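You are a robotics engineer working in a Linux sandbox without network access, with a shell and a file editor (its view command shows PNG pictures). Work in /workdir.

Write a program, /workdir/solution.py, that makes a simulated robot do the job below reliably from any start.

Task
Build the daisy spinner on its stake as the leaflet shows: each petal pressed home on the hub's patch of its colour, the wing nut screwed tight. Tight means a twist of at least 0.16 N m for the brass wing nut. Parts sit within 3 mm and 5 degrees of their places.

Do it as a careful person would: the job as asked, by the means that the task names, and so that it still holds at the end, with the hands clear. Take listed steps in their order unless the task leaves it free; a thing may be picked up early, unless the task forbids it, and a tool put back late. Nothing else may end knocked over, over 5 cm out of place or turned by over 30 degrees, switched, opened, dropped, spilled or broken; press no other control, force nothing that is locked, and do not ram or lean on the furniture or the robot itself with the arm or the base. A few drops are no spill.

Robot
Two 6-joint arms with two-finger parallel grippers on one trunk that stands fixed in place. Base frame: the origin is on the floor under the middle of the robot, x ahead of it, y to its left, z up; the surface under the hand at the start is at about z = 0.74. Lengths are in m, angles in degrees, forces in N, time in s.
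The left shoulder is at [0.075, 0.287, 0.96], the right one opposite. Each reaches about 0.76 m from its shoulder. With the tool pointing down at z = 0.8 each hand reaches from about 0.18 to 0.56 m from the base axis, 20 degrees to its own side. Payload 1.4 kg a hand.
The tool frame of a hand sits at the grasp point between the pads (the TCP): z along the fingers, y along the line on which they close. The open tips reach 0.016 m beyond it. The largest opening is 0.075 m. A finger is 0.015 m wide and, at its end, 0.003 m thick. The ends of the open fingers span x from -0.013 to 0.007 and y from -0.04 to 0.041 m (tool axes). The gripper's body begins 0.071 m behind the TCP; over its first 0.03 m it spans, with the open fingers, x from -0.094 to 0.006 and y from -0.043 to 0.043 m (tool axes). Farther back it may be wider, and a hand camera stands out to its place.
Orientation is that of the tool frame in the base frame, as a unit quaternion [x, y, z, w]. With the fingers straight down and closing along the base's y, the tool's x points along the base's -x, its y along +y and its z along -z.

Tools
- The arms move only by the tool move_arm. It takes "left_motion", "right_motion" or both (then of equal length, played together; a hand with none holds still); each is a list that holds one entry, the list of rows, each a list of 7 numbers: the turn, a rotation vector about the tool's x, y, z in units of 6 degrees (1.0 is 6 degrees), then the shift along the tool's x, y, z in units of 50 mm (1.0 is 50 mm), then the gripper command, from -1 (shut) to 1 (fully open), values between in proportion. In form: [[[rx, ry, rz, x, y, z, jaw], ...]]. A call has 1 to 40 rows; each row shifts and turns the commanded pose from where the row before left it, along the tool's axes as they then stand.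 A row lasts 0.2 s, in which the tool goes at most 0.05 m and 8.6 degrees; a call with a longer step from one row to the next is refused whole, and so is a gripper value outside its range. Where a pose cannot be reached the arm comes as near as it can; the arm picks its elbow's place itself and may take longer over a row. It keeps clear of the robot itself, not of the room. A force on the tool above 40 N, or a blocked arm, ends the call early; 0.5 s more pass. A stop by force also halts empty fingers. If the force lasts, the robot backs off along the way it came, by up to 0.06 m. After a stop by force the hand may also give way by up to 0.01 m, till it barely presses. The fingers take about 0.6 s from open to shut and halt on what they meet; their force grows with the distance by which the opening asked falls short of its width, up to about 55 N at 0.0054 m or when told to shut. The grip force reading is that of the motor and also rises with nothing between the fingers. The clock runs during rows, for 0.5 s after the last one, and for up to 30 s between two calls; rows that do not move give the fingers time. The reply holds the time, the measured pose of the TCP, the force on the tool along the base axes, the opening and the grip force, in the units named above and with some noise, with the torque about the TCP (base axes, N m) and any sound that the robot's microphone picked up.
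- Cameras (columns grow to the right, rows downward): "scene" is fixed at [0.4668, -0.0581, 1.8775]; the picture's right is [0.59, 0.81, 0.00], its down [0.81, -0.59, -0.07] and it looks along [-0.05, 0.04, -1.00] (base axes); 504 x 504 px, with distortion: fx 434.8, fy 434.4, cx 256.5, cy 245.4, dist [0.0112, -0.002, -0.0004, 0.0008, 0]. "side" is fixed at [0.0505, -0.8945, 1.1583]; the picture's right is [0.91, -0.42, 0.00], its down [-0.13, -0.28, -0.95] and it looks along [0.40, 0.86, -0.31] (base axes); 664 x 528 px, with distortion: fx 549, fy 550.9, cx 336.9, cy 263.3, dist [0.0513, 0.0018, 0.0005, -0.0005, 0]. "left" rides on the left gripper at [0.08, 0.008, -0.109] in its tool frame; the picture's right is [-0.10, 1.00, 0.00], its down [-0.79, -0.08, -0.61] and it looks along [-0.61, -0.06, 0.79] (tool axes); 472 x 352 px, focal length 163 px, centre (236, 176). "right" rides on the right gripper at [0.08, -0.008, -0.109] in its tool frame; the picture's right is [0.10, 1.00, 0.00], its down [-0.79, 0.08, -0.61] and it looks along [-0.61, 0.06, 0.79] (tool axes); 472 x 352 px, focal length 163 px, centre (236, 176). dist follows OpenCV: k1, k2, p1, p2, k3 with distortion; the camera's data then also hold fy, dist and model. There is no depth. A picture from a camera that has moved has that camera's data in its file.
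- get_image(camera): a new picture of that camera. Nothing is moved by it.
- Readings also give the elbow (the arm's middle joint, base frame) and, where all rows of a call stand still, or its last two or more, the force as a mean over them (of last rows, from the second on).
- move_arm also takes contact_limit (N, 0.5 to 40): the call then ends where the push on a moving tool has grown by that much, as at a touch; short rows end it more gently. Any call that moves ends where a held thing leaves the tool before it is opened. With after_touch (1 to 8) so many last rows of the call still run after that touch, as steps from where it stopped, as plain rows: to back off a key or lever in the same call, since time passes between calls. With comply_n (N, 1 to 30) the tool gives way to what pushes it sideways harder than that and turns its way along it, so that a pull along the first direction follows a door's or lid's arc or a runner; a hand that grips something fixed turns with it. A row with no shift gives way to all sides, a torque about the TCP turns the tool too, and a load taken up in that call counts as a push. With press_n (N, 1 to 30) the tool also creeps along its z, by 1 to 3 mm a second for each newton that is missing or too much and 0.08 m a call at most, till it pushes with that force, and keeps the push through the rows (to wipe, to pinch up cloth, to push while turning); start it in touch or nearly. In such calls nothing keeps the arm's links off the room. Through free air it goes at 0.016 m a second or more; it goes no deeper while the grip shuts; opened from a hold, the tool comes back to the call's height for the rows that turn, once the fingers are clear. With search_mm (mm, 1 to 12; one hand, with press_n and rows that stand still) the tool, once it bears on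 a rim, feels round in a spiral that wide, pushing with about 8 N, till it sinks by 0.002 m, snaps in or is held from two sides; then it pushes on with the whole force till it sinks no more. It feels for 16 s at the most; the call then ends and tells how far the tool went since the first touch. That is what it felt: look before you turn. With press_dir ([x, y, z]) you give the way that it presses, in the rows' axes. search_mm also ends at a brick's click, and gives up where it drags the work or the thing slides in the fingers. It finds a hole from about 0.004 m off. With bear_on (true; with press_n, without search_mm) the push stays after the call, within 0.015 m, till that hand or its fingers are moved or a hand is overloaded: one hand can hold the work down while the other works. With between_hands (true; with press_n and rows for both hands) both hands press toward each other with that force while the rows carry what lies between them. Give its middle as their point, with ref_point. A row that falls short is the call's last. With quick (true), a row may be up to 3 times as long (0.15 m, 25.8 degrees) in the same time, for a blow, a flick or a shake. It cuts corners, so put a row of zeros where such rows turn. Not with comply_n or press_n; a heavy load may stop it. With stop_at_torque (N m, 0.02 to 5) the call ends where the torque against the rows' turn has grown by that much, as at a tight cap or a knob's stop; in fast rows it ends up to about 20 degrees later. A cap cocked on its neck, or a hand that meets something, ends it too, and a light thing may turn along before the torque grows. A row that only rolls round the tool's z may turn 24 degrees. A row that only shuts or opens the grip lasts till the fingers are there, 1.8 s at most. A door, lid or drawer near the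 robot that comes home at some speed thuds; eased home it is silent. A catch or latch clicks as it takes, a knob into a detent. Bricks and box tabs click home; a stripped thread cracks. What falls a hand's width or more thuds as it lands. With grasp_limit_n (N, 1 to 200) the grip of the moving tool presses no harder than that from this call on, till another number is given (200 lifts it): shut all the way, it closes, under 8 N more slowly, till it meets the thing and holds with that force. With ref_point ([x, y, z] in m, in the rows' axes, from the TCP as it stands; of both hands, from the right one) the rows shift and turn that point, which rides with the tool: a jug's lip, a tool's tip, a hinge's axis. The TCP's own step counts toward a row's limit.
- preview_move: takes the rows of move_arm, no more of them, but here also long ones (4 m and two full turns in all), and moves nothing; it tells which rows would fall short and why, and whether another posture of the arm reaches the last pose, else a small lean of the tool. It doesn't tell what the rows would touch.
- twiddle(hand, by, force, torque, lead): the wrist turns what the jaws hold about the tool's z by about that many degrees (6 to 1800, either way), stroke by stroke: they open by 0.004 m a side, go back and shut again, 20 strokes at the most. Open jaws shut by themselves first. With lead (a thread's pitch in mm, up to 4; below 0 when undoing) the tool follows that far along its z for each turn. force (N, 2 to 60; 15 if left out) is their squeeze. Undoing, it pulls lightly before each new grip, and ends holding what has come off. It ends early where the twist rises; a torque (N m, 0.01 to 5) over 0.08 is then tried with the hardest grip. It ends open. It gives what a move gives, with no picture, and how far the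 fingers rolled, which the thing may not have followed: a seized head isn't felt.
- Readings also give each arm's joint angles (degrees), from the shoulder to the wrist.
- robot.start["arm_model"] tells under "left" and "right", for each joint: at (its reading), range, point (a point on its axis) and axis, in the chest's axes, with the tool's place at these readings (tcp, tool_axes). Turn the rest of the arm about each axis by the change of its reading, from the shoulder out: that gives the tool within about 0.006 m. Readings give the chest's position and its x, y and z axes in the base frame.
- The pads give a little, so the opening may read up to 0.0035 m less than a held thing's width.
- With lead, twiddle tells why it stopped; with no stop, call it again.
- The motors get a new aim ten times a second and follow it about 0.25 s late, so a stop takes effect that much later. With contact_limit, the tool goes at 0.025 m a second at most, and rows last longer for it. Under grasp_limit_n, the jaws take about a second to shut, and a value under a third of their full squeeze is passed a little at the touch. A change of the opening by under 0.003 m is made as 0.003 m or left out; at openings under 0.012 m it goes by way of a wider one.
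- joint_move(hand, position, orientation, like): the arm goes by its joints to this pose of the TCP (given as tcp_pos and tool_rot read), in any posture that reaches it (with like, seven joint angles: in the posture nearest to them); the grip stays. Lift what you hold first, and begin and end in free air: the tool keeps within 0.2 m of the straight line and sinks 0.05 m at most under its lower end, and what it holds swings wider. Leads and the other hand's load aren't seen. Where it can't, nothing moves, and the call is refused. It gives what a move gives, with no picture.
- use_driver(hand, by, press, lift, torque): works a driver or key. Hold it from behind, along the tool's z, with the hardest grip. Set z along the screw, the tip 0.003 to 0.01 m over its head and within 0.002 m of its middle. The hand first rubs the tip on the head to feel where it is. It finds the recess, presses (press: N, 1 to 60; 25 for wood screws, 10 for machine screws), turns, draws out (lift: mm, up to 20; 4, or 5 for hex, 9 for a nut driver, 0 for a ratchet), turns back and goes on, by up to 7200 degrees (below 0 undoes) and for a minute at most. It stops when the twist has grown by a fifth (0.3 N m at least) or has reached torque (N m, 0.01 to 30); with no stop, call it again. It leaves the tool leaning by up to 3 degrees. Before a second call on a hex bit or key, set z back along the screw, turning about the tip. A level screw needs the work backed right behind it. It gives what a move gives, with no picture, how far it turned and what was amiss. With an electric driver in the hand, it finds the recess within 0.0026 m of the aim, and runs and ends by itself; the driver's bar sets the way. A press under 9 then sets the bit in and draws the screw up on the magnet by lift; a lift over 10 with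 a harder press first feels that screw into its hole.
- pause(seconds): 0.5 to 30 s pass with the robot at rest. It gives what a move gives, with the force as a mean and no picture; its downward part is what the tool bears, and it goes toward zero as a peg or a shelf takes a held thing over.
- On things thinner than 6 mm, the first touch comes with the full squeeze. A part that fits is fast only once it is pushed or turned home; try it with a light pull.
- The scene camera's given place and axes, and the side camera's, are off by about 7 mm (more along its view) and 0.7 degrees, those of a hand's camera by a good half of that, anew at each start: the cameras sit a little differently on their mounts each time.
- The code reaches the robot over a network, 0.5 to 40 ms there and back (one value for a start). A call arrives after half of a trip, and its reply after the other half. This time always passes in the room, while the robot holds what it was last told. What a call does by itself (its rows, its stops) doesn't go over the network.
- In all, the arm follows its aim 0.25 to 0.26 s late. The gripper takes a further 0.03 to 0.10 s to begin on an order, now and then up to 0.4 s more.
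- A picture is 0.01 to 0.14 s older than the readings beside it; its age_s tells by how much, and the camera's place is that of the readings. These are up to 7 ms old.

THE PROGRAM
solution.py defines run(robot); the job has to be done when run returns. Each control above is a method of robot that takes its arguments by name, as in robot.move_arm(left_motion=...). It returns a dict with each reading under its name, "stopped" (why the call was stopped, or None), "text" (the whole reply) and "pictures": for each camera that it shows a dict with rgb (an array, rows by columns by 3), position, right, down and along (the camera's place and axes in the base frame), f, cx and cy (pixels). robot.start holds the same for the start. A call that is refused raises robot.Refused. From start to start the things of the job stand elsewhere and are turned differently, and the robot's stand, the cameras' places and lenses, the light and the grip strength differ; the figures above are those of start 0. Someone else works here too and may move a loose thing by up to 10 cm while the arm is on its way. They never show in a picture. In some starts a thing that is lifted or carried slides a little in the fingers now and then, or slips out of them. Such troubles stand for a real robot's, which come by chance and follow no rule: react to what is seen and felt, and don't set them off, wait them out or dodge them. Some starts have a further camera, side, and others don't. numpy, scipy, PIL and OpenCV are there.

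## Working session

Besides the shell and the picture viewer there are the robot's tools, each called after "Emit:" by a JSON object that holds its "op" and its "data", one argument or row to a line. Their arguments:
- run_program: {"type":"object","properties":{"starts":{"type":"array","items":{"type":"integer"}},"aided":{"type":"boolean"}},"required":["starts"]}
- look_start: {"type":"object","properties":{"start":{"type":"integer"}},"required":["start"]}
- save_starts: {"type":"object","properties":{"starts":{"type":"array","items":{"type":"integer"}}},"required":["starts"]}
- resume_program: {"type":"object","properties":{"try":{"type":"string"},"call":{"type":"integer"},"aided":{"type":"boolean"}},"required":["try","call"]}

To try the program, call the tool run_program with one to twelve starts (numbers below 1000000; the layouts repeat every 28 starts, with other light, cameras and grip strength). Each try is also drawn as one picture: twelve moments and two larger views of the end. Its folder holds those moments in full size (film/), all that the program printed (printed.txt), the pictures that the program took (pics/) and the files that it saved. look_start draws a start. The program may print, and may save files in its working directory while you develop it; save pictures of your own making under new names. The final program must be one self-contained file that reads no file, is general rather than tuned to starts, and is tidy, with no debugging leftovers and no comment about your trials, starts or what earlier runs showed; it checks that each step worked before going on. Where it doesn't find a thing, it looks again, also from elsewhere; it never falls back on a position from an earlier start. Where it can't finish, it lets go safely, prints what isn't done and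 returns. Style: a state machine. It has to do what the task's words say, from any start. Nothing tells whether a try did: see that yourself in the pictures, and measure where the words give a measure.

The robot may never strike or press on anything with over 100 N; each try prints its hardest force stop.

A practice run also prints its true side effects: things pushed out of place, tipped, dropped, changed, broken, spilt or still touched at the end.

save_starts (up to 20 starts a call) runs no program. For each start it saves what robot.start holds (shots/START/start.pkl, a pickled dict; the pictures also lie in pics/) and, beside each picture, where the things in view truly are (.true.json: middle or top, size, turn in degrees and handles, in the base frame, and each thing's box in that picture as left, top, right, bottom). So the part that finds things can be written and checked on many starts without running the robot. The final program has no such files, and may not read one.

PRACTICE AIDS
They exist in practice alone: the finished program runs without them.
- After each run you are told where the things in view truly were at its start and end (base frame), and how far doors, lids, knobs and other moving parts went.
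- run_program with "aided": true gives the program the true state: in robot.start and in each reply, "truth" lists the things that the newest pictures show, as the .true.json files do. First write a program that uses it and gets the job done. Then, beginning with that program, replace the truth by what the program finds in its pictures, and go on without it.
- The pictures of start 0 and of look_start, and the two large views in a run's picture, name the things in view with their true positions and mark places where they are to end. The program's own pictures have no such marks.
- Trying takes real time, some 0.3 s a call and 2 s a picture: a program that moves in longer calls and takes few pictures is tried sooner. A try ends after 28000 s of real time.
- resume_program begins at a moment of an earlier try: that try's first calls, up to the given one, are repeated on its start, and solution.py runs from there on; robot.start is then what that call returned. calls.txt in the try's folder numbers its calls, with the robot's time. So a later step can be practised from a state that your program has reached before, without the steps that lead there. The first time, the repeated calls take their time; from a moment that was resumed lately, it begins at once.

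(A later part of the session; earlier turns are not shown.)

```bash
cd /workdir && cat src/d_things.py src/e_vision.py
```

```text
# ---------------------------------------------------------------- the parts

TABLE = 0.74
PATCHES = {'red': 0, 'orange': 60, 'yellow': 120, 'green': 180, 'blue': 240, 'purple': 300}
TIP = 0.016


def finger_sections(side, opening):
    levels = ((16, -4.6, 0, 2.65), (3, -17, 0.1, 4.95), (-10.8, -29.4, 0.9, 7.5),
              (-36, -51.5, 2.3, 18), (-49, -75, 1.8, 23.3), (-65, -92, 2, 24.5))
    half = opening / MM / 2
    return [rectangle(back, 6, side * (half + inner), side * (half + outer), z) for z, back, inner, outer in levels]


def fingers_shape(opening):
    """The fingers in the tool's frame, with the edges that show against the room."""
    shape = Shape()
    for side in (-1, 1):
        shape.loft(*finger_sections(side, opening), paint='dark')
    shape.lines = [line for line in shape.lines if all(end[2] > (-50 if end[0] > 0 else -37) for end in line[:2])]
    shape.done(2)
    shape.creased[:] = False
    return shape


def palm_shape(opening):
    """The hand without its fingers: rail, wrist and camera."""
    half = max(45, opening / MM / 2 + 26)
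    shape = Shape().box(-95, 8, -half, half, -76, -62).box(-95, 8, -46, 46, -101, -76).drum(36, -200, -101, 8, (-44, 0))
    return shape.box(-15, 80, -14, 14, -133, -121).box(84, 110, -24, 24, -144, -110).done()


def robot_shape():
    """The robot's platform and trunk, in the base frame."""
    return Shape().box(-200, 155, -480, 480, 0, 900).box(-200, 75, -75, 75, 0, 1600).done()


def leaflet_shape():
    """The origin is on the table under the middle of its lower edge, and it leans back along x."""
    def level(x0, z):
        return rectangle(x0, 193, -210, 210, z)

    return Shape().loft(level(0, 0), level(185, 265)).done()


def cradle_shape():
    """The origin is on the table under the axle's place, and the stake's shaft lies along -x."""
    shape = Shape().box(-39.6, 39.6, -44.5, 44.5, 0, 5.3, 'pine').box(17, 28.1, -16.1, 16.1, 5.3, 18.8, '')
    shape.box(-170, -130.9, -29.6, 29.6, 0, 5.3, 'pine')
    for side in (-1, 1):
        shape.box(-29.1, 28.1, side * 16.1, side * 27.5, 5.3, 18.8, '')
        shape.box(-170, -130.9, side * 7.9, side * 17.6, 5.3, 17.1, '')
    return shape.done(2.5)


def stake_shape():
    """The origin is on the table under the axle, and the shaft lies along -x."""
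    def upright(x, half, z0, z1):
        return np.array([[x, -half, z0], [x, half, z0], [x, half, z1], [x, -half, z1]], float)

    shape = Shape().box(-25, 14.6, -14.7, 14.7, 6, 25, 'green')
    shape.loft(upright(-25, 6.8, 6.6, 19.4), upright(-228, 6.8, 6.6, 19.4), upright(-252, 0.5, 12.7, 13.7), paint='green')
    return shape.drum(9, 32.5, 37.8, paint='').drum(3.9, 25, 76, 12, paint='').drum(2.2, 76, 88.8, 12, paint='').done(2)


def rack_shape():
    """The origin is under its middle, and petals on it point along x."""
    shape = Shape().box(-60, 60, -90, 90, 0, 7.3, 'wood')
    for y in (-62, 0, 62):
        shape.box(-51.8, 29.8, y - 3.7, y + 3.7, 7.3, 22.3, '')
        for x in (-46.5, -35.5):
            shape.drum(2, 22.3, 29, 6, (x, y))
    return shape.done(4)


def hub_shape():
    """The origin is under its middle, and x points to the red patch."""
    shape = Shape().drum(44.2, 0, 11.8, 48, paint='').drum(12.1, 11.8, 23.8, paint='').mark(ring(4.2, 23.8, 12))
    for colour, angle in PATCHES.items():
        R = rot(Z * angle * DEG)
        shape.mark(rectangle(16.6, 42.8, -8, 8, 12) @ R.T, colour)
        for radius in (23.55, 34.6):
            shape.drum(2.5, 11.8, 19.6, 8, radius * R[:2, 0], paint='')
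    return shape.done(2)


def petal_shape(colour):
    """The origin is under the root, between its two holes, and x points along the blade."""
    shape = Shape().box(-11.9, 33, -6.9, 6.9, 0, 11.5, colour)
    for x in (-5.5, 5.5):
        shape.mark(ring(2.87, 11.5, 10, (x, 0)))
    half = [(33.1, 7.4), (48.4, 17), (70.3, 23.55), (90.3, 22), (104.2, 13.1), (109.8, 0.8)]
    blade = np.array(half + [(x, -y) for x, y in half[::-1]])
    faces = [np.column_stack([blade, np.full(len(blade), z)]) @ rot(X * 27.7 * DEG).T + 7.2 * Z for z in (-0.9, 0.9)]
    return shape.loft(*faces, paint=colour).done()


def centre_shape():
    """The origin is under its middle."""
    shape = Shape().loft(ring(28, 0, 40), ring(28, 9.5, 40), ring(16, 14.1, 40), ring(4, 15.8, 40), paint='brown')
    shape.mark(ring(4.15, 15.8, 12)).done()
    shape.creased |= abs(shape.points[:, 2] - 9.5 * MM) < 0.1 * MM
    return shape


def nut_shape():
    """The origin is in the middle of its foot, z is its axis and the wings stand out along x."""
    shape = Shape().drum(8.45, 0, 14, 20, paint='brass')
    wing = np.array([(7.5, 3.1), (15.05, 2.2), (19.9, 8.2), (22.7, 20.2), (18.8, 24.6), (12.7, 21.2), (7.5, 12.2)])
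    for side in (-1, 1):
        shape.loft(*[np.column_stack([side * wing[:, 0], np.full(len(wing), y), wing[:, 1]]) for y in (-1.6, 1.6)],
                   paint='brass')
    return shape.done(1.2)


SHAPES = {'robot': robot_shape(), 'leaflet': leaflet_shape(), 'cradle': cradle_shape(), 'stake': stake_shape(),
          'left rack': rack_shape(), 'right rack': rack_shape(), 'hub': hub_shape(), 'centre': centre_shape(),
          'nut': nut_shape(), 'rotor': Shape().drum(142, 40, 67, 24).done(),
          **{colour: petal_shape(colour) for colour in PATCHES}}


# ------------------------------------------------------------------ vision

TABLE_COLOUR = np.array([150.0, 160.0, 168.0])
# hue, its tolerance, least saturation, least and most strength (saturation plus half the brightness)
PAINTS = {'red': (1, 11, 0.42, 0, 9), 'orange': (25, 10, 0.55, 1.07, 9), 'yellow': (48, 11, 0.48, 0.95, 9),
          'green': (112, 24, 0.28, 0, 9), 'blue': (223, 14, 0.36, 0, 9), 'purple': (284, 24, 0.25, 0, 9),
          'brown': (18, 13, 0.3, 0, 1.0), 'wood': (23, 9, 0.42, 0, 1.12), 'pine': (34, 11, 0.24, 0, 1.05),
          'brass': (43, 18, 0.33, 0, 9)}
WORK_AREA = np.array([(x, y, TABLE) for x in np.arange(0.19, 0.66, 0.012) for y in np.arange(-0.55, 0.56, 0.012)])


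def ramp(value, middle, width):
    return np.clip((value - middle) / np.float32(width) + 0.5, 0, 1)


def camera_pose(data):
    u, _, v = np.linalg.svd(np.column_stack([data['right'], data['down'], data['along']]))
    return pose(u @ v, data['position'])


class Picture:
    """A picture without distortion or colour cast, its camera's pose, and what stands in front of the camera."""

    def __init__(self, data, place, blockers=(), table_colour=None):
        rgb = np.ascontiguousarray(data['rgb'])
        self.f, self.centre = data['f'], np.array([data['cx'], data['cy']]) - 0.5
        if 'dist' in data:
            lens = np.array([[self.f, 0, self.centre[0]], [0, data['fy'], self.centre[1]], [0, 0, 1]])
            plain = np.array([[self.f, 0, self.centre[0]], [0, self.f, self.centre[1]], [0, 0, 1]])
            rgb = cv2.undistort(rgb, lens, np.asarray(data['dist'], float), None, plain)
        self.size = np.array(rgb.shape[1::-1])
        self.pose, self.blockers = place, list(blockers)
        self.table_colour = self.find_table_colour(rgb, table_colour)
        self.rgb = (rgb * (TABLE_COLOUR / self.table_colour)).astype(np.float32)
        self.shares = {}

    def find_table_colour(self, rgb, expected):
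        """The colour of the bare table, which serves as a grey card."""
        u, v = self.project(WORK_AREA[self.shows(WORK_AREA)]).round().astype(int).T
        colours = rgb[v, u].astype(float) + 1
        tint = np.log(colours[:, [0, 2]] / colours[:, [1]])
        middle = np.log((TABLE_COLOUR if expected is None else expected)[[0, 2]]
                        / (TABLE_COLOUR if expected is None else expected)[1])
        colour = TABLE_COLOUR if expected is None else expected
        for tolerance in (0.25, 0.12, 0.08) if expected is None else (0.08,):
            bare = (abs(tint - middle).max(1) < tolerance) & (colours[:, 1] > 0.55 * colour[1]) & (colours.max(1) < 250)
            if bare.sum() > 20:
                colour, middle = np.median(colours[bare], 0), np.median(tint[bare], 0)
        return colour

    def project(self, points):
        seen = apply(inv(self.pose), points)
        return self.f * seen[:, :2] / np.maximum(seen[:, 2:], 1e-3) + self.centre

    def ray(self, pixel):
        return self.pose[:3, :3] @ unit(np.r_[(pixel - self.centre) / self.f, 1])

    def shows(self, points, blockers=(), border=2):
        """Which points are inside the picture, with nothing known in front of them."""
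        pixels = self.project(points)
        shown = ((pixels > border) & (pixels < self.size - 1 - border)).all(1)
        for shape, place in [(s, self.pose @ T) for s, T in self.blockers] + list(blockers):
            back = inv(place)
            shown[shown] = ~shape.hides(apply(back, self.pose[:3, 3]), apply(back, points[shown]), 0.8 * MM, 2 * MM)
        return shown

    def share(self, paint):
        """How much each pixel looks like a paint, from 0 to 1."""
        if 'hsv' not in self.shares:
            self.shares['hsv'] = cv2.split(cv2.cvtColor(cv2.GaussianBlur(self.rgb, (0, 0), 0.6) / 255, cv2.COLOR_RGB2HSV))
        if paint not in self.shares:
            h, s, v = self.shares['hsv']
            if paint == 'dark':
                share = 1 - ramp(v, 0.45, 0.2)
            else:
                hue, tolerance, least, weakest, strongest = PAINTS[paint]
                share = (ramp(-abs((h - hue + 180) % 360 - 180), -tolerance, 0.7 * tolerance) * ramp(s, least, 0.14)
                         * ramp(s + v / 2, weakest, 0.12) * ramp(-s - v / 2, -strongest, 0.12) * ramp(v, 0.12, 0.1))
                if paint == 'brass':
                    share = np.maximum(share, ramp(v, 0.9, 0.1) * ramp(self.rgb[..., 0] - self.rgb[..., 2], -30, 10))
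            self.shares[paint] = share.astype(np.float32)
        return self.shares[paint]


def sample(image, pixels, how=cv2.INTER_LINEAR):
    pixels = pixels.astype(np.float32)
    return cv2.remap(image, pixels[..., 0], pixels[..., 1], how, borderMode=cv2.BORDER_REPLICATE)


class Edges:
    """The edge points of a shape that should show in a picture, and the search for them across the edge."""

    def __init__(self, shape, T, picture, blockers=(), coloured=False):
        k, bounds = shape.edges_seen(apply(inv(T), picture.pose[:3, 3]))
        self.possible = int(bounds.sum())
        if coloured:
            k = k[bounds]
        k = k[picture.shows(apply(T, shape.points[k]), blockers)]
        self.picture, self.points, self.paints = picture, shape.points[k], shape.paints[k]
        self.pixels = picture.project(apply(T, self.points))
        self.along = unit(picture.project(apply(T, self.points + 1e-4 * shape.along[k])) - self.pixels)
        outward = picture.project(apply(T, self.points + 1e-4 * unit(shape.outward[k]))) - self.pixels
        self.across = self.along[:, ::-1] * (1, -1)
        self.across *= np.where(np.sum(self.across * outward, 1) < 0, -1, 1)[:, None]

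    def lines(self, steps, aside=0.0):
        return self.pixels[:, None] + steps[:, None] * self.across[:, None] + aside * self.along[:, None]

    def colour_along(self, steps):
        shares = np.zeros((len(self.points), len(steps)), np.float32)
        lines = self.lines(steps)
        for paint in set(self.paints):
            shares[self.paints == paint] = sample(self.picture.share(paint), lines[self.paints == paint])
        return shares

    def find_colour_ends(self, reach):
        """Offsets to where each point's paint ends, and their weights."""
        steps = np.arange(-reach - 2, reach + 2.1, 0.5)
        shares = self.colour_along(steps)
        fall = (shares[:, :-8] + shares[:, 2:-6] - shares[:, 6:-2] - shares[:, 8:]) / 2
        fall = fall + (shares[:, 3:-5] - shares[:, 5:-3]) / 4
        best = (fall * np.exp(-0.5 * (steps[4:-4] / reach) ** 2)).argmax(1)
        return steps[4:-4][best], ramp(fall[np.arange(len(best)), best], 0.45, 0.4)

    def find_contrasts(self, reach):
        """Offsets to the nearest clear contrast, finer than a pixel, and their weights."""
        steps = np.arange(-reach - 1, reach + 1.01, 0.25)
        colours = sum(sample(self.picture.rgb, self.lines(steps, aside), cv2.INTER_CUBIC) for aside in (-0.5, 0.5))
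        slope = 2 * np.linalg.norm(ndimage.gaussian_filter1d(colours, 2.0, axis=1, order=1), axis=2)
        before, at, after = slope[:, :-2], slope[:, 1:-1], slope[:, 2:]
        peaks = (at >= before) & (at > after) & (at > 5) & (abs(steps[1:-1]) <= reach)
        merit = peaks * np.sqrt(at) * np.exp(-2 * (steps[1:-1] / reach) ** 2)
        best = (np.arange(len(merit)), merit.argmax(1))
        fine = 0.125 * (before[best] - after[best]) / np.minimum(before[best] - 2 * at[best] + after[best], -1e-6)
        return steps[1:-1][best[1]] + np.clip(fine, -0.2, 0.2), peaks[best] * np.minimum(1, at[best] / 25)


COARSE, FINE = (10, 7, 5, 4), (2.5, 1.75, 1.5)
TRUSTED_POINTS = 300


def leeway(tilt, yaw, level, height, about=np.eye(4)):
    """How firmly a pose is known beforehand, if it may be off by so many degrees and mm in a frame fixed to the thing."""
    return firmness_in(about, np.r_[np.radians([tilt, tilt, yaw]), level * MM, level * MM, height * MM])


def firmness_in(about, spread):
    R = about[:3, :3].T
    A = np.block([[R, np.zeros((3, 3))], [-R @ cross_matrix(about[:3, 3]), R]]) / np.asarray(spread)[:, None]
    return A.T @ A


def fit(shape, T, pictures, known, reaches=FINE, blockers=(), prior=None):
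    """Moves a shape till its edges lie on those in the pictures. Returns its pose and how firmly that is known."""
    prior = T if prior is None else prior
    for reach in reaches:
        found = []
        for picture in pictures:
            edges = Edges(shape, T, picture, blockers, coloured=reach >= 3)
            if len(edges.points):
                offsets, weights = edges.find_colour_ends(reach) if reach >= 3 else edges.find_contrasts(reach)
                found.append((edges, edges.pixels + offsets[:, None] * edges.across, weights))
        for _ in range(3):
            firmness = known.copy()
            pull = firmness @ twist(inv(prior) @ T)
            for edges, targets, weights in found:
                picture = edges.picture
                local = inv(picture.pose) @ T
                seen = apply(local, edges.points)
                flat = seen[:, :2] / seen[:, 2:]
                miss = np.sum((picture.f * flat + picture.centre - targets) * edges.across, 1)
                push = np.column_stack([edges.across, -np.sum(edges.across * flat, 1)]) * picture.f / seen[:, 2:]
                push = push @ local[:3, :3]
                J = np.hstack([np.cross(edges.points, push), push])
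                w = weights / (1 + (miss / (0.3 * reach)) ** 2) / max(1.1, 0.5 * reach) ** 2
                w /= 1 + w.sum() / TRUSTED_POINTS
                firmness += J.T @ (J * w[:, None])
                pull += J.T @ (w * miss)
            T = T @ untwist(-np.linalg.solve(firmness, pull))
    return T, firmness


def silhouette(picture, outlines, corner, size):
    """A mask of convex bodies, each given by its corners, in a window of a picture."""
    mask = np.zeros(size[::-1], np.uint8)
    back = inv(picture.pose)
    for corners in outlines:
        corners = corners[apply(back, corners)[:, 2] > 0.01]
        if len(corners) > 2:
            cv2.fillConvexPoly(mask, cv2.convexHull(((picture.project(corners) - corner) * 8).astype(np.int32)), 1, shift=3)
    return mask


def search(shape, poses, picture, radius, blockers=()):
    """Slides each pose level by up to a radius to where the colours match best. Returns scores and poses, best first."""
    middles = np.array([apply(T, shape.middle) for T in poses])
    pixels = picture.project(np.vstack([apply(T, shape.hull) for T in poses]))
    reach = math.ceil(min(90, radius * picture.f / max(0.05, apply(inv(picture.pose), middles[0])[2])))
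    corner = np.floor(np.maximum(pixels.min(0) - 4, -reach)).astype(int)
    size = np.ceil(np.minimum(pixels.max(0) + 4, picture.size + reach)).astype(int) - corner
    if size.min() < 4:
        return []
    window = np.moveaxis(np.mgrid[:size[1] + 2 * reach, :size[0] + 2 * reach][::-1], 0, 2) + corner - reach
    fronts = [(s, picture.pose @ T) for s, T in picture.blockers] + list(blockers)
    shown = 1 - silhouette(picture, [apply(T, c) for s, T in fronts for c in s.corners], corner - reach, size + 2 * reach)
    shown = (shown * ((window >= 0) & (window < picture.size)).all(2)).astype(np.float32)
    paints = {paint for _, paint in shape.patches if paint}
    shares = {paint: shown * sample(picture.share(paint), window) for paint in paints}
    offsets = np.hypot(*np.mgrid[-reach:reach + 1, -reach:reach + 1]) / reach
    found = []
    for T, middle in zip(poses, middles):
        scores, area = 0, 1
        for paint in paints:
            mask = silhouette(picture, [apply(T, c) for c, own in shape.patches if own == paint], corner, size)
            rim = cv2.dilate(mask, np.ones((7, 7), np.uint8)) - cv2.dilate(mask, np.ones((3, 3), np.uint8))
            scores = scores + cv2.matchTemplate(shares[paint], 2 * mask.astype(np.float32) - rim, cv2.TM_CCORR)
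            scores = scores - 0.6 * cv2.matchTemplate(shown, mask.astype(np.float32), cv2.TM_CCORR)
            area += 1.4 * int(mask.sum())
        scores = scores / area - 0.03 * offsets - (offsets > 1)
        row, column = np.unravel_index(scores.argmax(), scores.shape)
        ray = picture.ray(picture.project(middle[None])[0] + (column - reach, row - reach))
        eye = picture.pose[:3, 3]
        found.append((float(scores.max()), shift(*(eye + ray * (middle[2] - eye[2]) / min(ray[2], -0.05) - middle)) @ T))
    return sorted(found, key=lambda option: -option[0])


def likeness(shape, T, picture, blockers=()):
    """How well a picture bears out a pose (0 to 1), and what part of the outline it could show."""
    edges = Edges(shape, T, picture, blockers, coloured=True)
    if len(edges.points) < 5:
        return 0.0, 0.0
    shares = edges.colour_along(np.array([-2.0, -1.2, 1.5, 2.2]))
    colour = np.clip(shares[:, :2].max(1) - shares[:, 2:].min(1), 0, 1)
    offsets, weights = edges.find_contrasts(1.5)
    sharp = np.sqrt(weights) * np.exp(-0.5 * (offsets / 0.6) ** 2)
    return float(np.mean((colour + sharp) / 2)), len(edges.points) / edges.possible
```

```bash
cd /workdir && cat src/f_arm.py src/g_plan.py
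```

```text
# ---------------------------------------------------------------- the arms

STIFFNESS = np.array([80.0, 80, 80, 10, 10, 10])
STICKING = np.radians([0.22, 0.75, 0.45, 0.35, 0.35, 0.35])
WIDEST = 0.075
MOUNTS = {'left': untwist(np.array([-0.4965, -0.5473, 1.6016, 0.08, 0.0079, -0.1092])),
          'right': untwist(np.array([-0.5335, -0.4837, 1.4155, 0.08, -0.0079, -0.1088]))}
# joint offsets, shift of the arm's foot, play in the turret
USUAL_ERROR = np.r_[np.zeros(9), 0.12 * DEG]
ERROR_SPREAD = np.r_[np.radians([1.0, 0.7, 0.7, 3, 3, 3]), 0.015, 0.015, 0.012, 0.08 * DEG]


class Setback(Exception):
    """A step did not go as planned."""


class Arm:
    """One arm. Poses are true ones: the readings' errors are learnt from the hand's camera."""

    def __init__(self, robot, side):
        self.robot, self.side = robot, side
        self.error, self.mount, self.sightings = USUAL_ERROR.copy(), MOUNTS[side], []
        self.table_colour = None
        self.slack, self.bias, self.lead = 0.0, np.zeros(6), np.zeros(6)
        self.joints = None
        self.take(robot.start)
        self.command, self.opening = self.read_pose, WIDEST

    def take(self, reply):
        side = self.side
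        self.reply = reply
        self.read_pose = pose(Rotation.from_quat(reply[side + '_tool_rot']).as_matrix(), reply[side + '_tcp_pos'])
        self.width = reply[side + '_gripper_width']
        self.force = np.array(reply.get(side + '_mean force', reply[side + '_wrist_force']))
        self.moment = np.array(reply[side + '_moment'])
        angles, k = np.radians(reply[side + '_joint angles']), SIDES[side]
        q = np.array([-k * angles[0], angles[1], angles[3] - 90 * DEG, angles[4],
                      k * (angles[5] - 90 * DEG), -k * angles[6]])
        weights = np.r_[[1.0] * 3, [4.0] * 3]
        miss = twist(inv(forward(side, q)) @ self.read_pose) * weights
        J = jacobian(side, q) * weights[:, None]
        q += np.linalg.solve(J.T @ J + np.eye(6), J.T @ miss)
        if self.joints is not None:
            self.slack = float(np.clip(self.slack + (q[0] - self.joints[0]) / max(self.error[9], 0.03 * DEG), -1, 1))
        self.joints = q

    def true_pose(self, q, slack, error=None):
        error = self.error if error is None else error
        q = q + error[:6]
        q[0] -= slack * error[9]
        return shift(*error[6:9]) @ forward(self.side, q)

    @property
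    def pose(self):
        return self.true_pose(self.joints, self.slack)

    def solve(self, T):
        """The joint readings at which the tool truly is at T."""
        return inverse(self.side, shift(*-self.error[6:9]) @ T) - self.error[:6]

    # seeing

    def look(self):
        data = self.robot.get_image(camera=self.side)['pictures'][self.side]
        blockers = [(hand_shape_seen(self.width), inv(self.mount))]
        picture = Picture(data, self.pose @ self.mount, blockers, self.table_colour)
        picture.joints, picture.slack = self.joints, self.slack
        self.table_colour = picture.table_colour
        return picture

    def find_mount(self):
        """Finds where the camera sits on the hand, from the outline of the fingers."""
        picture = self.look()
        picture.blockers = []
        shape, expected = fingers_shape(self.width), self.pose @ self.mount @ inv(MOUNTS[self.side])
        T, _ = fit(shape, expected, [picture], leeway(0.3, 0.3, 4, 4), COARSE + FINE)
        self.mount = inv(T) @ picture.pose
        return likeness(shape, T, picture)[0]

    def learn(self, picture, seen, firmness, truly):
        """Corrects the readings' errors by a thing that was seen at one pose and is known to be at another."""
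        doubt = np.linalg.inv(firmness) + np.linalg.inv(leeway(0.15, 0.12, 0.4, 0.4))
        weights = np.linalg.inv(np.linalg.cholesky(doubt))
        self.sightings.append((picture.joints, picture.slack, self.mount @ inv(picture.pose) @ seen, inv(truly), weights))

        def misses(error):
            return np.array([w @ twist(back @ self.true_pose(q, slack, error) @ held)
                             for q, slack, held, back, w in self.sightings])

        for _ in range(3):
            now = misses(self.error)
            J = np.stack([(misses(self.error + 1e-3 * step) - now) / 1e-3 for step in np.diag(ERROR_SPREAD)], 2)
            trust = 1 / np.sqrt(1 + np.sum(now ** 2, 1) / 24) if len(now) > 3 else np.ones(len(now))
            J, now = (J * trust[:, None, None]).reshape(-1, 10), (now * trust[:, None]).ravel()
            off = (self.error - USUAL_ERROR) / ERROR_SPREAD
            self.error = self.error - ERROR_SPREAD * np.linalg.solve(J.T @ J + np.eye(10), J.T @ now + off)
        picture.pose = self.true_pose(picture.joints, picture.slack) @ self.mount
        return misses(self.error)

    # moving

    def rows(self, commands):
        rows, at = [], self.command
        for T in commands:
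            distance, angle = gap(at, T)
            count = max(1, math.ceil(max(distance / 0.048, angle / (8.3 * DEG))))
            for step in [between(at, T, (i + 1) / count) for i in range(count)]:
                move = twist(inv(at) @ step)
                rows.append([float(v) for v in np.r_[move[:3] / (6 * DEG), move[3:] / 0.05, 2 * self.opening / WIDEST - 1]])
                at = step
        return rows

    def play(self, commands, **options):
        """Sends commanded poses, one to a row."""
        rows = self.rows(commands)
        self.command = commands[-1]
        for first in range(0, len(rows), 40):
            reply = self.robot.move_arm(**{self.side + '_motion': [rows[first:first + 40]]}, **options)
            self.take(reply)
            if reply['stopped'] or 'out of reach' in reply['text']:
                self.command, self.lead = self.read_pose, np.zeros(6)
                raise Setback(f"the {self.side} arm was stopped: {reply['stopped'] or 'out of reach'}")

    def commands(self, way, force=None, torque=None):
        """The commands that take the soft, sticking joints along a way while the tool pushes."""
        commands, at = [], self.joints.copy()
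        at[0] -= self.slack * self.error[9]
        for q in way:
            going = abs(q - at) > 0.03 * DEG
            self.lead = np.where(going, np.sign(q - at) * (STICKING + np.eye(6)[0] * self.error[9]), self.lead)
            at = np.where(going, q, at)
            aim = q + self.lead + self.bias
            if force is not None:
                R = self.true_pose(q, 0)[:3, :3]
                wrench = np.r_[R.T @ (np.zeros(3) if torque is None else torque), R.T @ force]
                aim = aim + jacobian(self.side, q + self.error[:6]).T @ wrench / STIFFNESS
            commands.append(forward(self.side, np.clip(aim, LOW - 2.5 * DEG, HIGH + 2.5 * DEG)))
        return commands

    def follow(self, way, free=True, **options):
        """Goes along a list of joint readings; in free air it learns how the joints hang."""
        self.play(self.commands(list(way) + [way[-1]]), **options)
        if free:
            wanted = way[-1] + np.eye(6)[0] * self.slack * self.error[9]
            self.bias = np.clip(self.bias + 0.4 * np.clip(wanted - self.joints, -0.6 * DEG, 0.6 * DEG), -2 * DEG, 2 * DEG)

    def line(self, T, pace, start=None):
        """The joint readings along a straight line, at this pace in m/s."""
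        start = self.pose if start is None else start
        distance, angle = gap(start, T)
        count = max(1, math.ceil(max(distance, 0.2 * angle) / (0.2 * pace)))
        way = [self.solve(between(start, T, (i + 1) / count)) for i in range(count)]
        if min(room(q) for q in way) < -2 * DEG:
            raise Setback(f'the {self.side} arm cannot reach along that line')
        return way

    def move(self, T, pace=0.1, free=True):
        self.follow(self.line(T, pace), free)

    def arc(self, goal, start=None):
        """The joint readings of an even swing of all joints."""
        start = self.joints if start is None else start
        count = max(1, math.ceil(abs(goal - start) @ (0.45, 0.4, 0.3, 0.2, 0.2, 0.15) / 0.055),
                    math.ceil(abs(goal - start).max() / (7 * DEG)))
        return [start + (goal - start) * (i + 1) / count for i in range(count)]

    def allowed(self, way):
        """Whether the robot will go this way, as far as its own body is concerned."""
        rows = self.rows([forward(self.side, q) for q in way])[:40]
        return 'fall short' not in self.robot.preview_move(**{self.side + '_motion': [rows]})['text']

    def grip(self, opening, force=None):
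        self.opening = float(np.clip(opening, 0, WIDEST))
        self.play([self.command], **({} if force is None else {'grasp_limit_n': force}))


def hand_shape_seen(opening):
    """What the hand's camera sees of the hand."""
    shape = Shape()
    for side in (-1, 1):
        shape.loft(*finger_sections(side, opening))
    return shape.box(-95, 8, -46, 46, -101, -61).drum(36, -200, -101, 8, (-44, 0)).done()


# ------------------------------------------------------------ room to move

CELL, CORNER, CELLS = 0.002, np.array([-0.1, -0.8]), np.array([550, 800])
# For each grade of room, the clearance (mm) of fingers and load to the side and below, and that of the palm.
GRADES = ((0, 0, 4), (2, 0.5, 8), (4, 1, 14), (14, 16, 22))
TIGHT, FAIR, AMPLE, PASSING = range(4)
HOVER = 0.05


def top_view(shape, T):
    """The height of a shape's top over the cells of the map (0 beside it), and the cells that this tile takes."""
    def span(corners):
        cells = (apply(T, corners)[:, :2] - CORNER) / CELL
        return np.clip([cells.min(0) - 1, cells.max(0) + 2], 0, CELLS).astype(int)

    first, last = span(shape.hull)
    tile = np.zeros(last - first, np.float32)
    for planes, corners in zip(shape.pieces, shape.corners):
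        (i0, j0), (i1, j1) = span(corners)
        normals = planes[:, :3] @ T[:3, :3].T
        cells = CORNER + CELL * (np.moveaxis(np.mgrid[i0:i1, j0:j1], 0, 2) + 0.5)
        heights = (planes[:, 3] + normals @ T[:3, 3] + 0.7 * MM - cells @ normals[:, :2].T) / (normals[:, 2] + 1e-9)
        up = normals[:, 2] + 1e-9 > 0
        top, bottom = heights[..., up].min(2), heights[..., ~up].max(2)
        part = tile[i0 - first[0]:i1 - first[0], j0 - first[1]:j1 - first[1]]
        np.maximum(part, np.where(top >= bottom, top, 0), out=part)
    return tile, np.s_[first[0]:last[0], first[1]:last[1]]


@functools.lru_cache(64)
def tile_of(name, place):
    return top_view(SHAPES[name], np.frombuffer(place).reshape(4, 4))


@functools.lru_cache(None)
def cloud_of(name):
    return SHAPES[name].cloud(5)


@functools.lru_cache(None)
def hand_clouds(*openings):
    """Points on the fingers, which move between these openings (mm), and on the palm."""
    stretches = [(opening, np.s_[:2], 3.5) for opening in set(openings)]
    stretches += [(opening, np.s_[1:4], 7) for opening in set(openings)] + [(max(openings), np.s_[3:], 11)]
    fingers = [Shape().loft(*finger_sections(side, opening * MM)[levels]).done().cloud(spacing)
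               for opening, levels, spacing in stretches for side in (-1, 1)]
    return np.vstack(fingers), palm_shape(max(openings) * MM).cloud(16)


class Relief:
    """The heights of the table and the things on it, each also widened by some margins."""

    def __init__(self, places):
        heights = np.full(CELLS, TABLE, np.float32)
        for name, T in places.items():
            tile, cells = tile_of(name, T.tobytes())
            np.maximum(heights[cells], tile, out=heights[cells])
        self.widened = {0: heights}
        for step in range(1, 12):
            heights = cv2.dilate(heights, cv2.getStructuringElement(cv2.MORPH_CROSS if step % 2 == 0 else cv2.MORPH_RECT, (3, 3)))
            if any(2 * step in (grade[0], grade[2]) for grade in GRADES):
                self.widened[2 * step] = heights

    def depths(self, poses, points, margins):
        """How deep the points dip into the relief at each pose, for each (side, below) margin in mm."""
        depths = np.empty((len(poses), len(margins)))
        for first in range(0, len(poses), 200):
            T = poses[first:first + 200].astype(np.float32)
            x, y, z = np.moveaxis(T[:, :3, :3] @ points.T.astype(np.float32) + T[:, :3, 3:], 1, 0)
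            i, j = (np.clip(((v - np.float32(CORNER[k])) / np.float32(CELL)).astype(np.int32), 0, CELLS[k] - 1)
                    for k, v in enumerate((x, y)))
            cells = i * np.int32(CELLS[1]) + j
            for k, (side, below) in enumerate(margins):
                depths[first:first + 200, k] = (self.widened[side].ravel()[cells] - z).max(1) + below * MM
        return depths

    def lack(self, poses, openings, grades, load=None):
        """How much room the hand lacks at each pose for each grade; below 0 it has that room."""
        fingers, palm = hand_clouds(*(round(opening / MM) for opening in openings))
        fingers = fingers if load is None else np.vstack([fingers, load])
        return np.maximum(self.depths(poses, fingers, [GRADES[g][:2] for g in grades]),
                          self.depths(poses, palm, [GRADES[g][2:] * 2 for g in grades]))


def covers(upper, lower, places):
    """Whether one thing lies or hangs over another."""
    (a, a_cells), (b, b_cells) = (tile_of(name, places[name].tobytes()) for name in (upper, lower))
    shared = [(max(p.start, q.start), min(p.stop, q.stop)) for p, q in zip(a_cells, b_cells)]
    if any(start >= stop for start, stop in shared):
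        return False
    a, b = (tile[tuple(slice(start - c.start, stop - c.start) for (start, stop), c in zip(shared, cells))]
            for tile, cells in ((a, a_cells), (b, b_cells)))
    both = (a > 0) & (b > 0)
    return bool(both.sum() > 12 and np.mean(a[both] - b[both]) > 0)


def strain(arm, poses):
    """What it costs to reach poses and to hover over them: nothing with room in all joints, endless out of reach."""
    least = np.minimum(room(arm.solve(poses)), room(arm.solve(shift(z=HOVER) @ poses)) + 2 * DEG) / DEG
    return np.where(least > 3, 1.5 * np.exp((3 - least) / 4), np.inf)


def effort(arm, relief, poses, openings):
    """What it costs to bring the hand to each of these poses from above."""
    costs = strain(arm, poses)
    near = np.isfinite(costs)
    short = relief.lack(poses[near], openings, (TIGHT, FAIR, AMPLE)) > 0
    costs[near] += np.where(short[:, 0], np.inf, 3.0 * short[:, 1] + short[:, 2])
    return costs


def raised(side, q, up, back):
    """The joints with the tool higher and nearer to the turret, and the wrist bent as before."""
    q = q.copy()
    goal = forward(side, q)[:3, 3] + (-back * math.cos(q[0]), -back * math.sin(q[0]), up)
    for _ in range(4):
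        T = forward(side, q)
        J = T[:3, :3] @ jacobian(side, q)[3:, 1:3]
        q[1:3] += np.linalg.solve(J.T @ J + 1e-4 * np.eye(2), J.T @ (goal - T[:3, 3]))
        q[1:3] = np.clip(q[1:3], LOW[1:3] + 3 * DEG, HIGH[1:3] - 3 * DEG)
    return q


def ways(arm, relief, goal, load=None):
    """Ways from where the arm stands to a posture that touch nothing, the shortest and roomiest first."""
    start, found = arm.joints, []
    lifts = ((0, 0), (0.03, 0), (0.07, 0.01), (0.12, 0.04), (0.06, -0.05), (0.18, 0))
    for first, second in [(a, b) for a in lifts for b in lifts if a == b or (0, 0) in (a, b)]:
        stops = [start, raised(arm.side, start, *first), raised(arm.side, goal, *second), goal]
        way = [q for a, b in zip(stops, stops[1:]) if abs(a - b).max() > 1e-3 for q in arm.arc(b, a)] or [goal]
        steps = np.array([start] + way)
        samples = np.vstack([steps[:-1] + s * np.diff(steps, axis=0) for s in (0.25, 0.5, 0.75, 1)])
        lack = relief.lack(np.array([arm.true_pose(q, 0) for q in samples]), (arm.width, arm.opening), (TIGHT, PASSING), load)
        ends = relief.lack(np.array([arm.pose, arm.true_pose(goal, 0)]), (arm.width, arm.opening), (TIGHT, PASSING), load)
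        if lack[:, 0].max() <= max(0, ends[0, 0]):
            found.append((len(way) + 60 * np.maximum(lack[:, 1], 0).sum() + 1500 * max(0, lack[:, 1].max() - max(0, *ends[:, 1])), way))
            if lack[:, 1].max() <= 0 and first == second:
                break
    return [way for _, way in sorted(found, key=lambda option: option[0])]


# ------------------------------------------------------- grips and regrips

def tool_pose(yaw, pitch, tips=(0, 0, 0)):
    """The tool's pose with its fingertips at a point. With no yaw and a positive pitch they lean ahead, along x."""
    return pose(rot(Z * yaw) @ rot(-Y * pitch) @ np.diag([-1.0, 1, -1]), tips) @ shift(-0.7 * MM, 0, -TIP)


@dataclass
class Grip:
    """A way to hold a part: the tool's pose in the part's frame, and the opening (m) before and after shutting."""
    pose: np.ndarray
    opening: float
    width: float
    force: float
    cost: float
    for_building: bool


@functools.lru_cache(None)
def grips_for(name):
    grips = []

    def add(yaw, pitch, tips, opening, width, force, cost, for_building, deeper=0.0):
        T = tool_pose(yaw * DEG, pitch * DEG, np.array(tips) * MM) @ shift(z=deeper * MM)
        fingers, palm = (SHAPES[name].distance(apply(T, cloud)).min() for cloud in hand_clouds(opening))
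        if fingers > 1 * MM and palm > 5 * MM:
            grips.append(Grip(T, opening * MM, width * MM, force, cost, for_building))

    if name == 'nut':
        for yaw in (90, 270):
            for pitch in range(-130, 131, 10):
                lean = min(abs(abs(pitch) - 90), 45) * DEG
                add(yaw, pitch, (0, 0, 17), 58, 45.2, 20, 0.5, False, (7 - 5.3 * math.sin(lean)) / math.cos(lean))
        for yaw in (0, 180):
            for pitch in (-15, 0, 12, 24, 36):
                add(yaw, pitch, (0, 0, 4 + abs(pitch) / 24), 31, 16.5, 30, (pitch / 25) ** 2, True)
    elif name in PATCHES:
        for yaw in (0, 180):
            for pitch in (-25, -12, 0, 12, 24, 36, 46):
                for x, opening, cost in ((1, 28, 0), (1, 22, 1.5), (13, 28, 0.3), (24, 28, 0.5), (24, 22, 2)):
                    add(yaw, pitch, (x, 0, 5 + abs(pitch) / 46), opening, 13.3, 200, cost + (pitch / 35) ** 2, x == 1 and -20 < pitch < 40)
    else:
        for yaw in range(0, 360, 30):
            for pitch in (-15, 0, 14, 28, 40):
                if name == 'hub':
                    add(yaw, pitch, (0, 0, 16 + abs(pitch) / 40), 31, 23, 30, (pitch / 30) ** 2 + (0.5 if yaw % 60 else 0), True)
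                else:
                    for opening, cost in ((70, 0), (64, 1.5)):
                        add(yaw, pitch, (0, 0, 4 + abs(pitch) / 40), opening, 53.5, 30, cost + (pitch / 35) ** 2, True)
    return grips


def set_down(name, T):
    """A pose raised or lowered till the thing stands on the table."""
    return shift(z=TABLE - apply(T, SHAPES[name].hull)[:, 2].min()) @ T


@functools.lru_cache(None)
def rests_for(name):
    """How a part can rest on the table, about the origin, and from which poses it settles into that (with a cost)."""
    def resting(axis, *angles):
        poses = [set_down(name, turn(axis, angle * DEG) @ shift(-SHAPES[name].middle[0])) for angle, _ in angles]
        return poses[0], [(T, cost) for T, (_, cost) in zip(poses, angles)]

    if name == 'nut':
        return [resting(X, (0, 0), (10, 0.5), (-10, 0.5), (19, 1.5), (-19, 1.5)), resting(X, (90, 0))]
    return [resting(X, (-13, 0), (0, 0.3)) if name in PATCHES else resting(X, (0, 0))]


def stances(name, T):
    """The poses into which the shutting fingers can bring a part that lies at T, each with a cost."""
    if name == 'nut' and abs(T[2, 2]) < 0.7:
        return [(frame(T[:3, 2] * (1, 1, 0), np.cross(Z, T[:3, 2]) * np.sign(T[2, 1] + 1e-9), T[:3, 3]), 0.0)]
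    if name not in PATCHES:
        return [(T, 0.0)]
    roll = math.atan2(T[2, 1], T[2, 2])
    options = []
    for by in sorted({0, *np.clip(np.array([-roll / 2, -roll]), -32 * DEG, 32 * DEG)}, key=abs):
        options.append((T @ shift(z=0.00575) @ turn(X, by) @ shift(z=-0.00575), abs(by) / (13 * DEG) + ((roll + by) / (30 * DEG)) ** 2))
    return options


REGRIP = 6.0


class Route:
    """The cheapest way to bring a part to one of its goals, if need be by setting it down to take it anew."""

    def __init__(self, name, arms, places, goals, goal_places, spots):
        self.name, self.arms, self.grips = name, arms, grips_for(name)
        self.goals, self.spots = goals, spots
        places = {other: T for other, T in places.items() if other != name}
        self.relief, self.goal_relief = Relief(places), Relief(goal_places)
        self.spot_relief = Relief({**places, 'rotor': places['stake']})
        self.rests, self.values = None, None

    def efforts(self, arm, relief, poses, grips):
        """The cost of each grip on the part at each pose."""
        costs = np.empty((len(poses), len(grips)))
        for opening, width in {(grip.opening, grip.width) for grip in grips}:
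            k = [i for i, grip in enumerate(grips) if (grip.opening, grip.width) == (opening, width)]
            tools = np.asarray(poses)[:, None] @ np.array([grips[i].pose for i in k])
            costs[:, k] = effort(arm, relief, tools.reshape(-1, 4, 4), (opening, width + 0.004)).reshape(len(poses), -1)
        return costs

    def building(self, arm, grips):
        """The cost of building the part in with each grip, at each goal."""
        costs = self.efforts(arm, self.goal_relief, [T for T, _ in self.goals], grips)
        return costs + np.array([[cost] for _, cost in self.goals]) + [0 if grip.for_building else np.inf for grip in grips]

    def setting_down(self, arm, grips):
        """The cost of setting the part down with each grip, at each free place and from each of its poses there."""
        return self.efforts(arm, self.spot_relief, self.drops, grips) + self.drop_costs[:, None]

    def find_rests(self):
        """Finds the free places to set the part down, and the cost of going on from each."""
        if self.rests is not None:
            return
        rests, drops = [], []
        for rest, options in rests_for(self.name):
            frames = np.array([pose(rot(Z * yaw * DEG), (x, y, 0)) for x, y in self.spots for yaw in range(0, 360, 30)])
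            crowded = self.spot_relief.depths(shift(z=0.002) @ frames @ rest, cloud_of(self.name), ((8, 0), (14, 0))) > 0
            for place, near in zip(frames[~crowded[:, 0]], crowded[~crowded[:, 0], 1]):
                drops += [(place @ T, cost + near, len(rests)) for T, cost in options]
                rests.append(place @ rest)
        if not rests:
            raise Setback(f'there is no free place to set down the {self.name}')
        self.rests = np.array(rests)
        self.drops, self.drop_costs, self.drop_rests = (np.array(column) for column in zip(*drops))
        own = np.array([grip.cost for grip in self.grips])
        self.puts = {arm: self.setting_down(arm, self.grips) for arm in self.arms}
        first = np.unique(self.drop_rests, return_index=True)[1]
        takes = {arm: self.puts[arm][first] + own for arm in self.arms}
        builds = {arm: self.building(arm, self.grips).min(0) for arm in self.arms}
        self.values = np.full(len(rests), np.inf)
        for _ in range(3):
            onward = {arm: np.minimum(builds[arm], self.relaying(self.puts[arm]).min(0)) for arm in self.arms}
            self.values = np.min([(takes[arm] + onward[arm]).min(1) for arm in self.arms], axis=0)

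    def relaying(self, puts):
        return REGRIP + puts + self.values[self.drop_rests, None]

    def best_take(self, T, aside=False, banned=()):
        """The arm, grip and stance with which to take the part, and the cost of the whole route."""
        poses, extras = zip(*stances(self.name, T))
        takes = np.array([self.efforts(arm, self.relief, poses, self.grips) + np.array(extras)[:, None]
                          + [np.inf if (arm, i) in banned else grip.cost for i, grip in enumerate(self.grips)]
                          for arm in self.arms])
        onward = np.array([self.building(arm, self.grips).min(0) + (np.inf if aside else 0) for arm in self.arms])
        if np.isfinite(takes).any() and (takes + onward[:, None]).min() > takes.min() + REGRIP:
            self.find_rests()
            onward = np.minimum(onward, [self.relaying(self.puts[arm]).min(0) for arm in self.arms])
        costs = takes + onward[:, None]
        arm, stance, grip = np.unravel_index(costs.argmin(), costs.shape)
        return self.arms[arm], int(grip), poses[stance], float(costs.min())

    def best_put(self, arm, grip, aside=False):
        """Where to bring the held part: the index of a goal, or else the poses to let it go at and to find it at."""
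        builds = self.building(arm, [grip])[:, 0] + (np.inf if aside else 0)
        if builds.min() > REGRIP:
            self.find_rests()
            relays = self.relaying(self.setting_down(arm, [grip]))[:, 0]
            if relays.min() < builds.min():
                return None, self.drops[relays.argmin()], self.rests[self.drop_rests[relays.argmin()]]
        if not np.isfinite(builds.min()):
            raise Setback(f'the {self.name} cannot be put anywhere with this grip')
        return int(builds.argmin()), None, None


def free_spots(places, count=36):
    """Well spread places on the table with the most room around them."""
    heights = Relief({**places, 'rotor': places['stake']}).widened[0]
    x, y = np.moveaxis(CORNER + CELL * (np.moveaxis(np.indices(CELLS), 0, 2) + 0.5), 2, 0)
    bare = (heights <= TABLE + 1e-4) & (x > 0.19) & (x < 0.72) & (abs(y) < 0.52)
    around = np.minimum(cv2.distanceTransform(bare.astype(np.uint8), cv2.DIST_L2, 5) * CELL, 0.07)
    merit = np.where((around > 0.03) & (x < 0.62) & (abs(y) < 0.42), around - 0.12 * np.hypot(x - 0.33, y), -np.inf)
    spots = []
    while len(spots) < count and np.isfinite(merit.max()):
        k = np.unravel_index(merit.argmax(), merit.shape)
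        spots.append((x[k], y[k]))
        merit[np.hypot(x - x[k], y - y[k]) < 0.04] = -np.inf
    return spots
```

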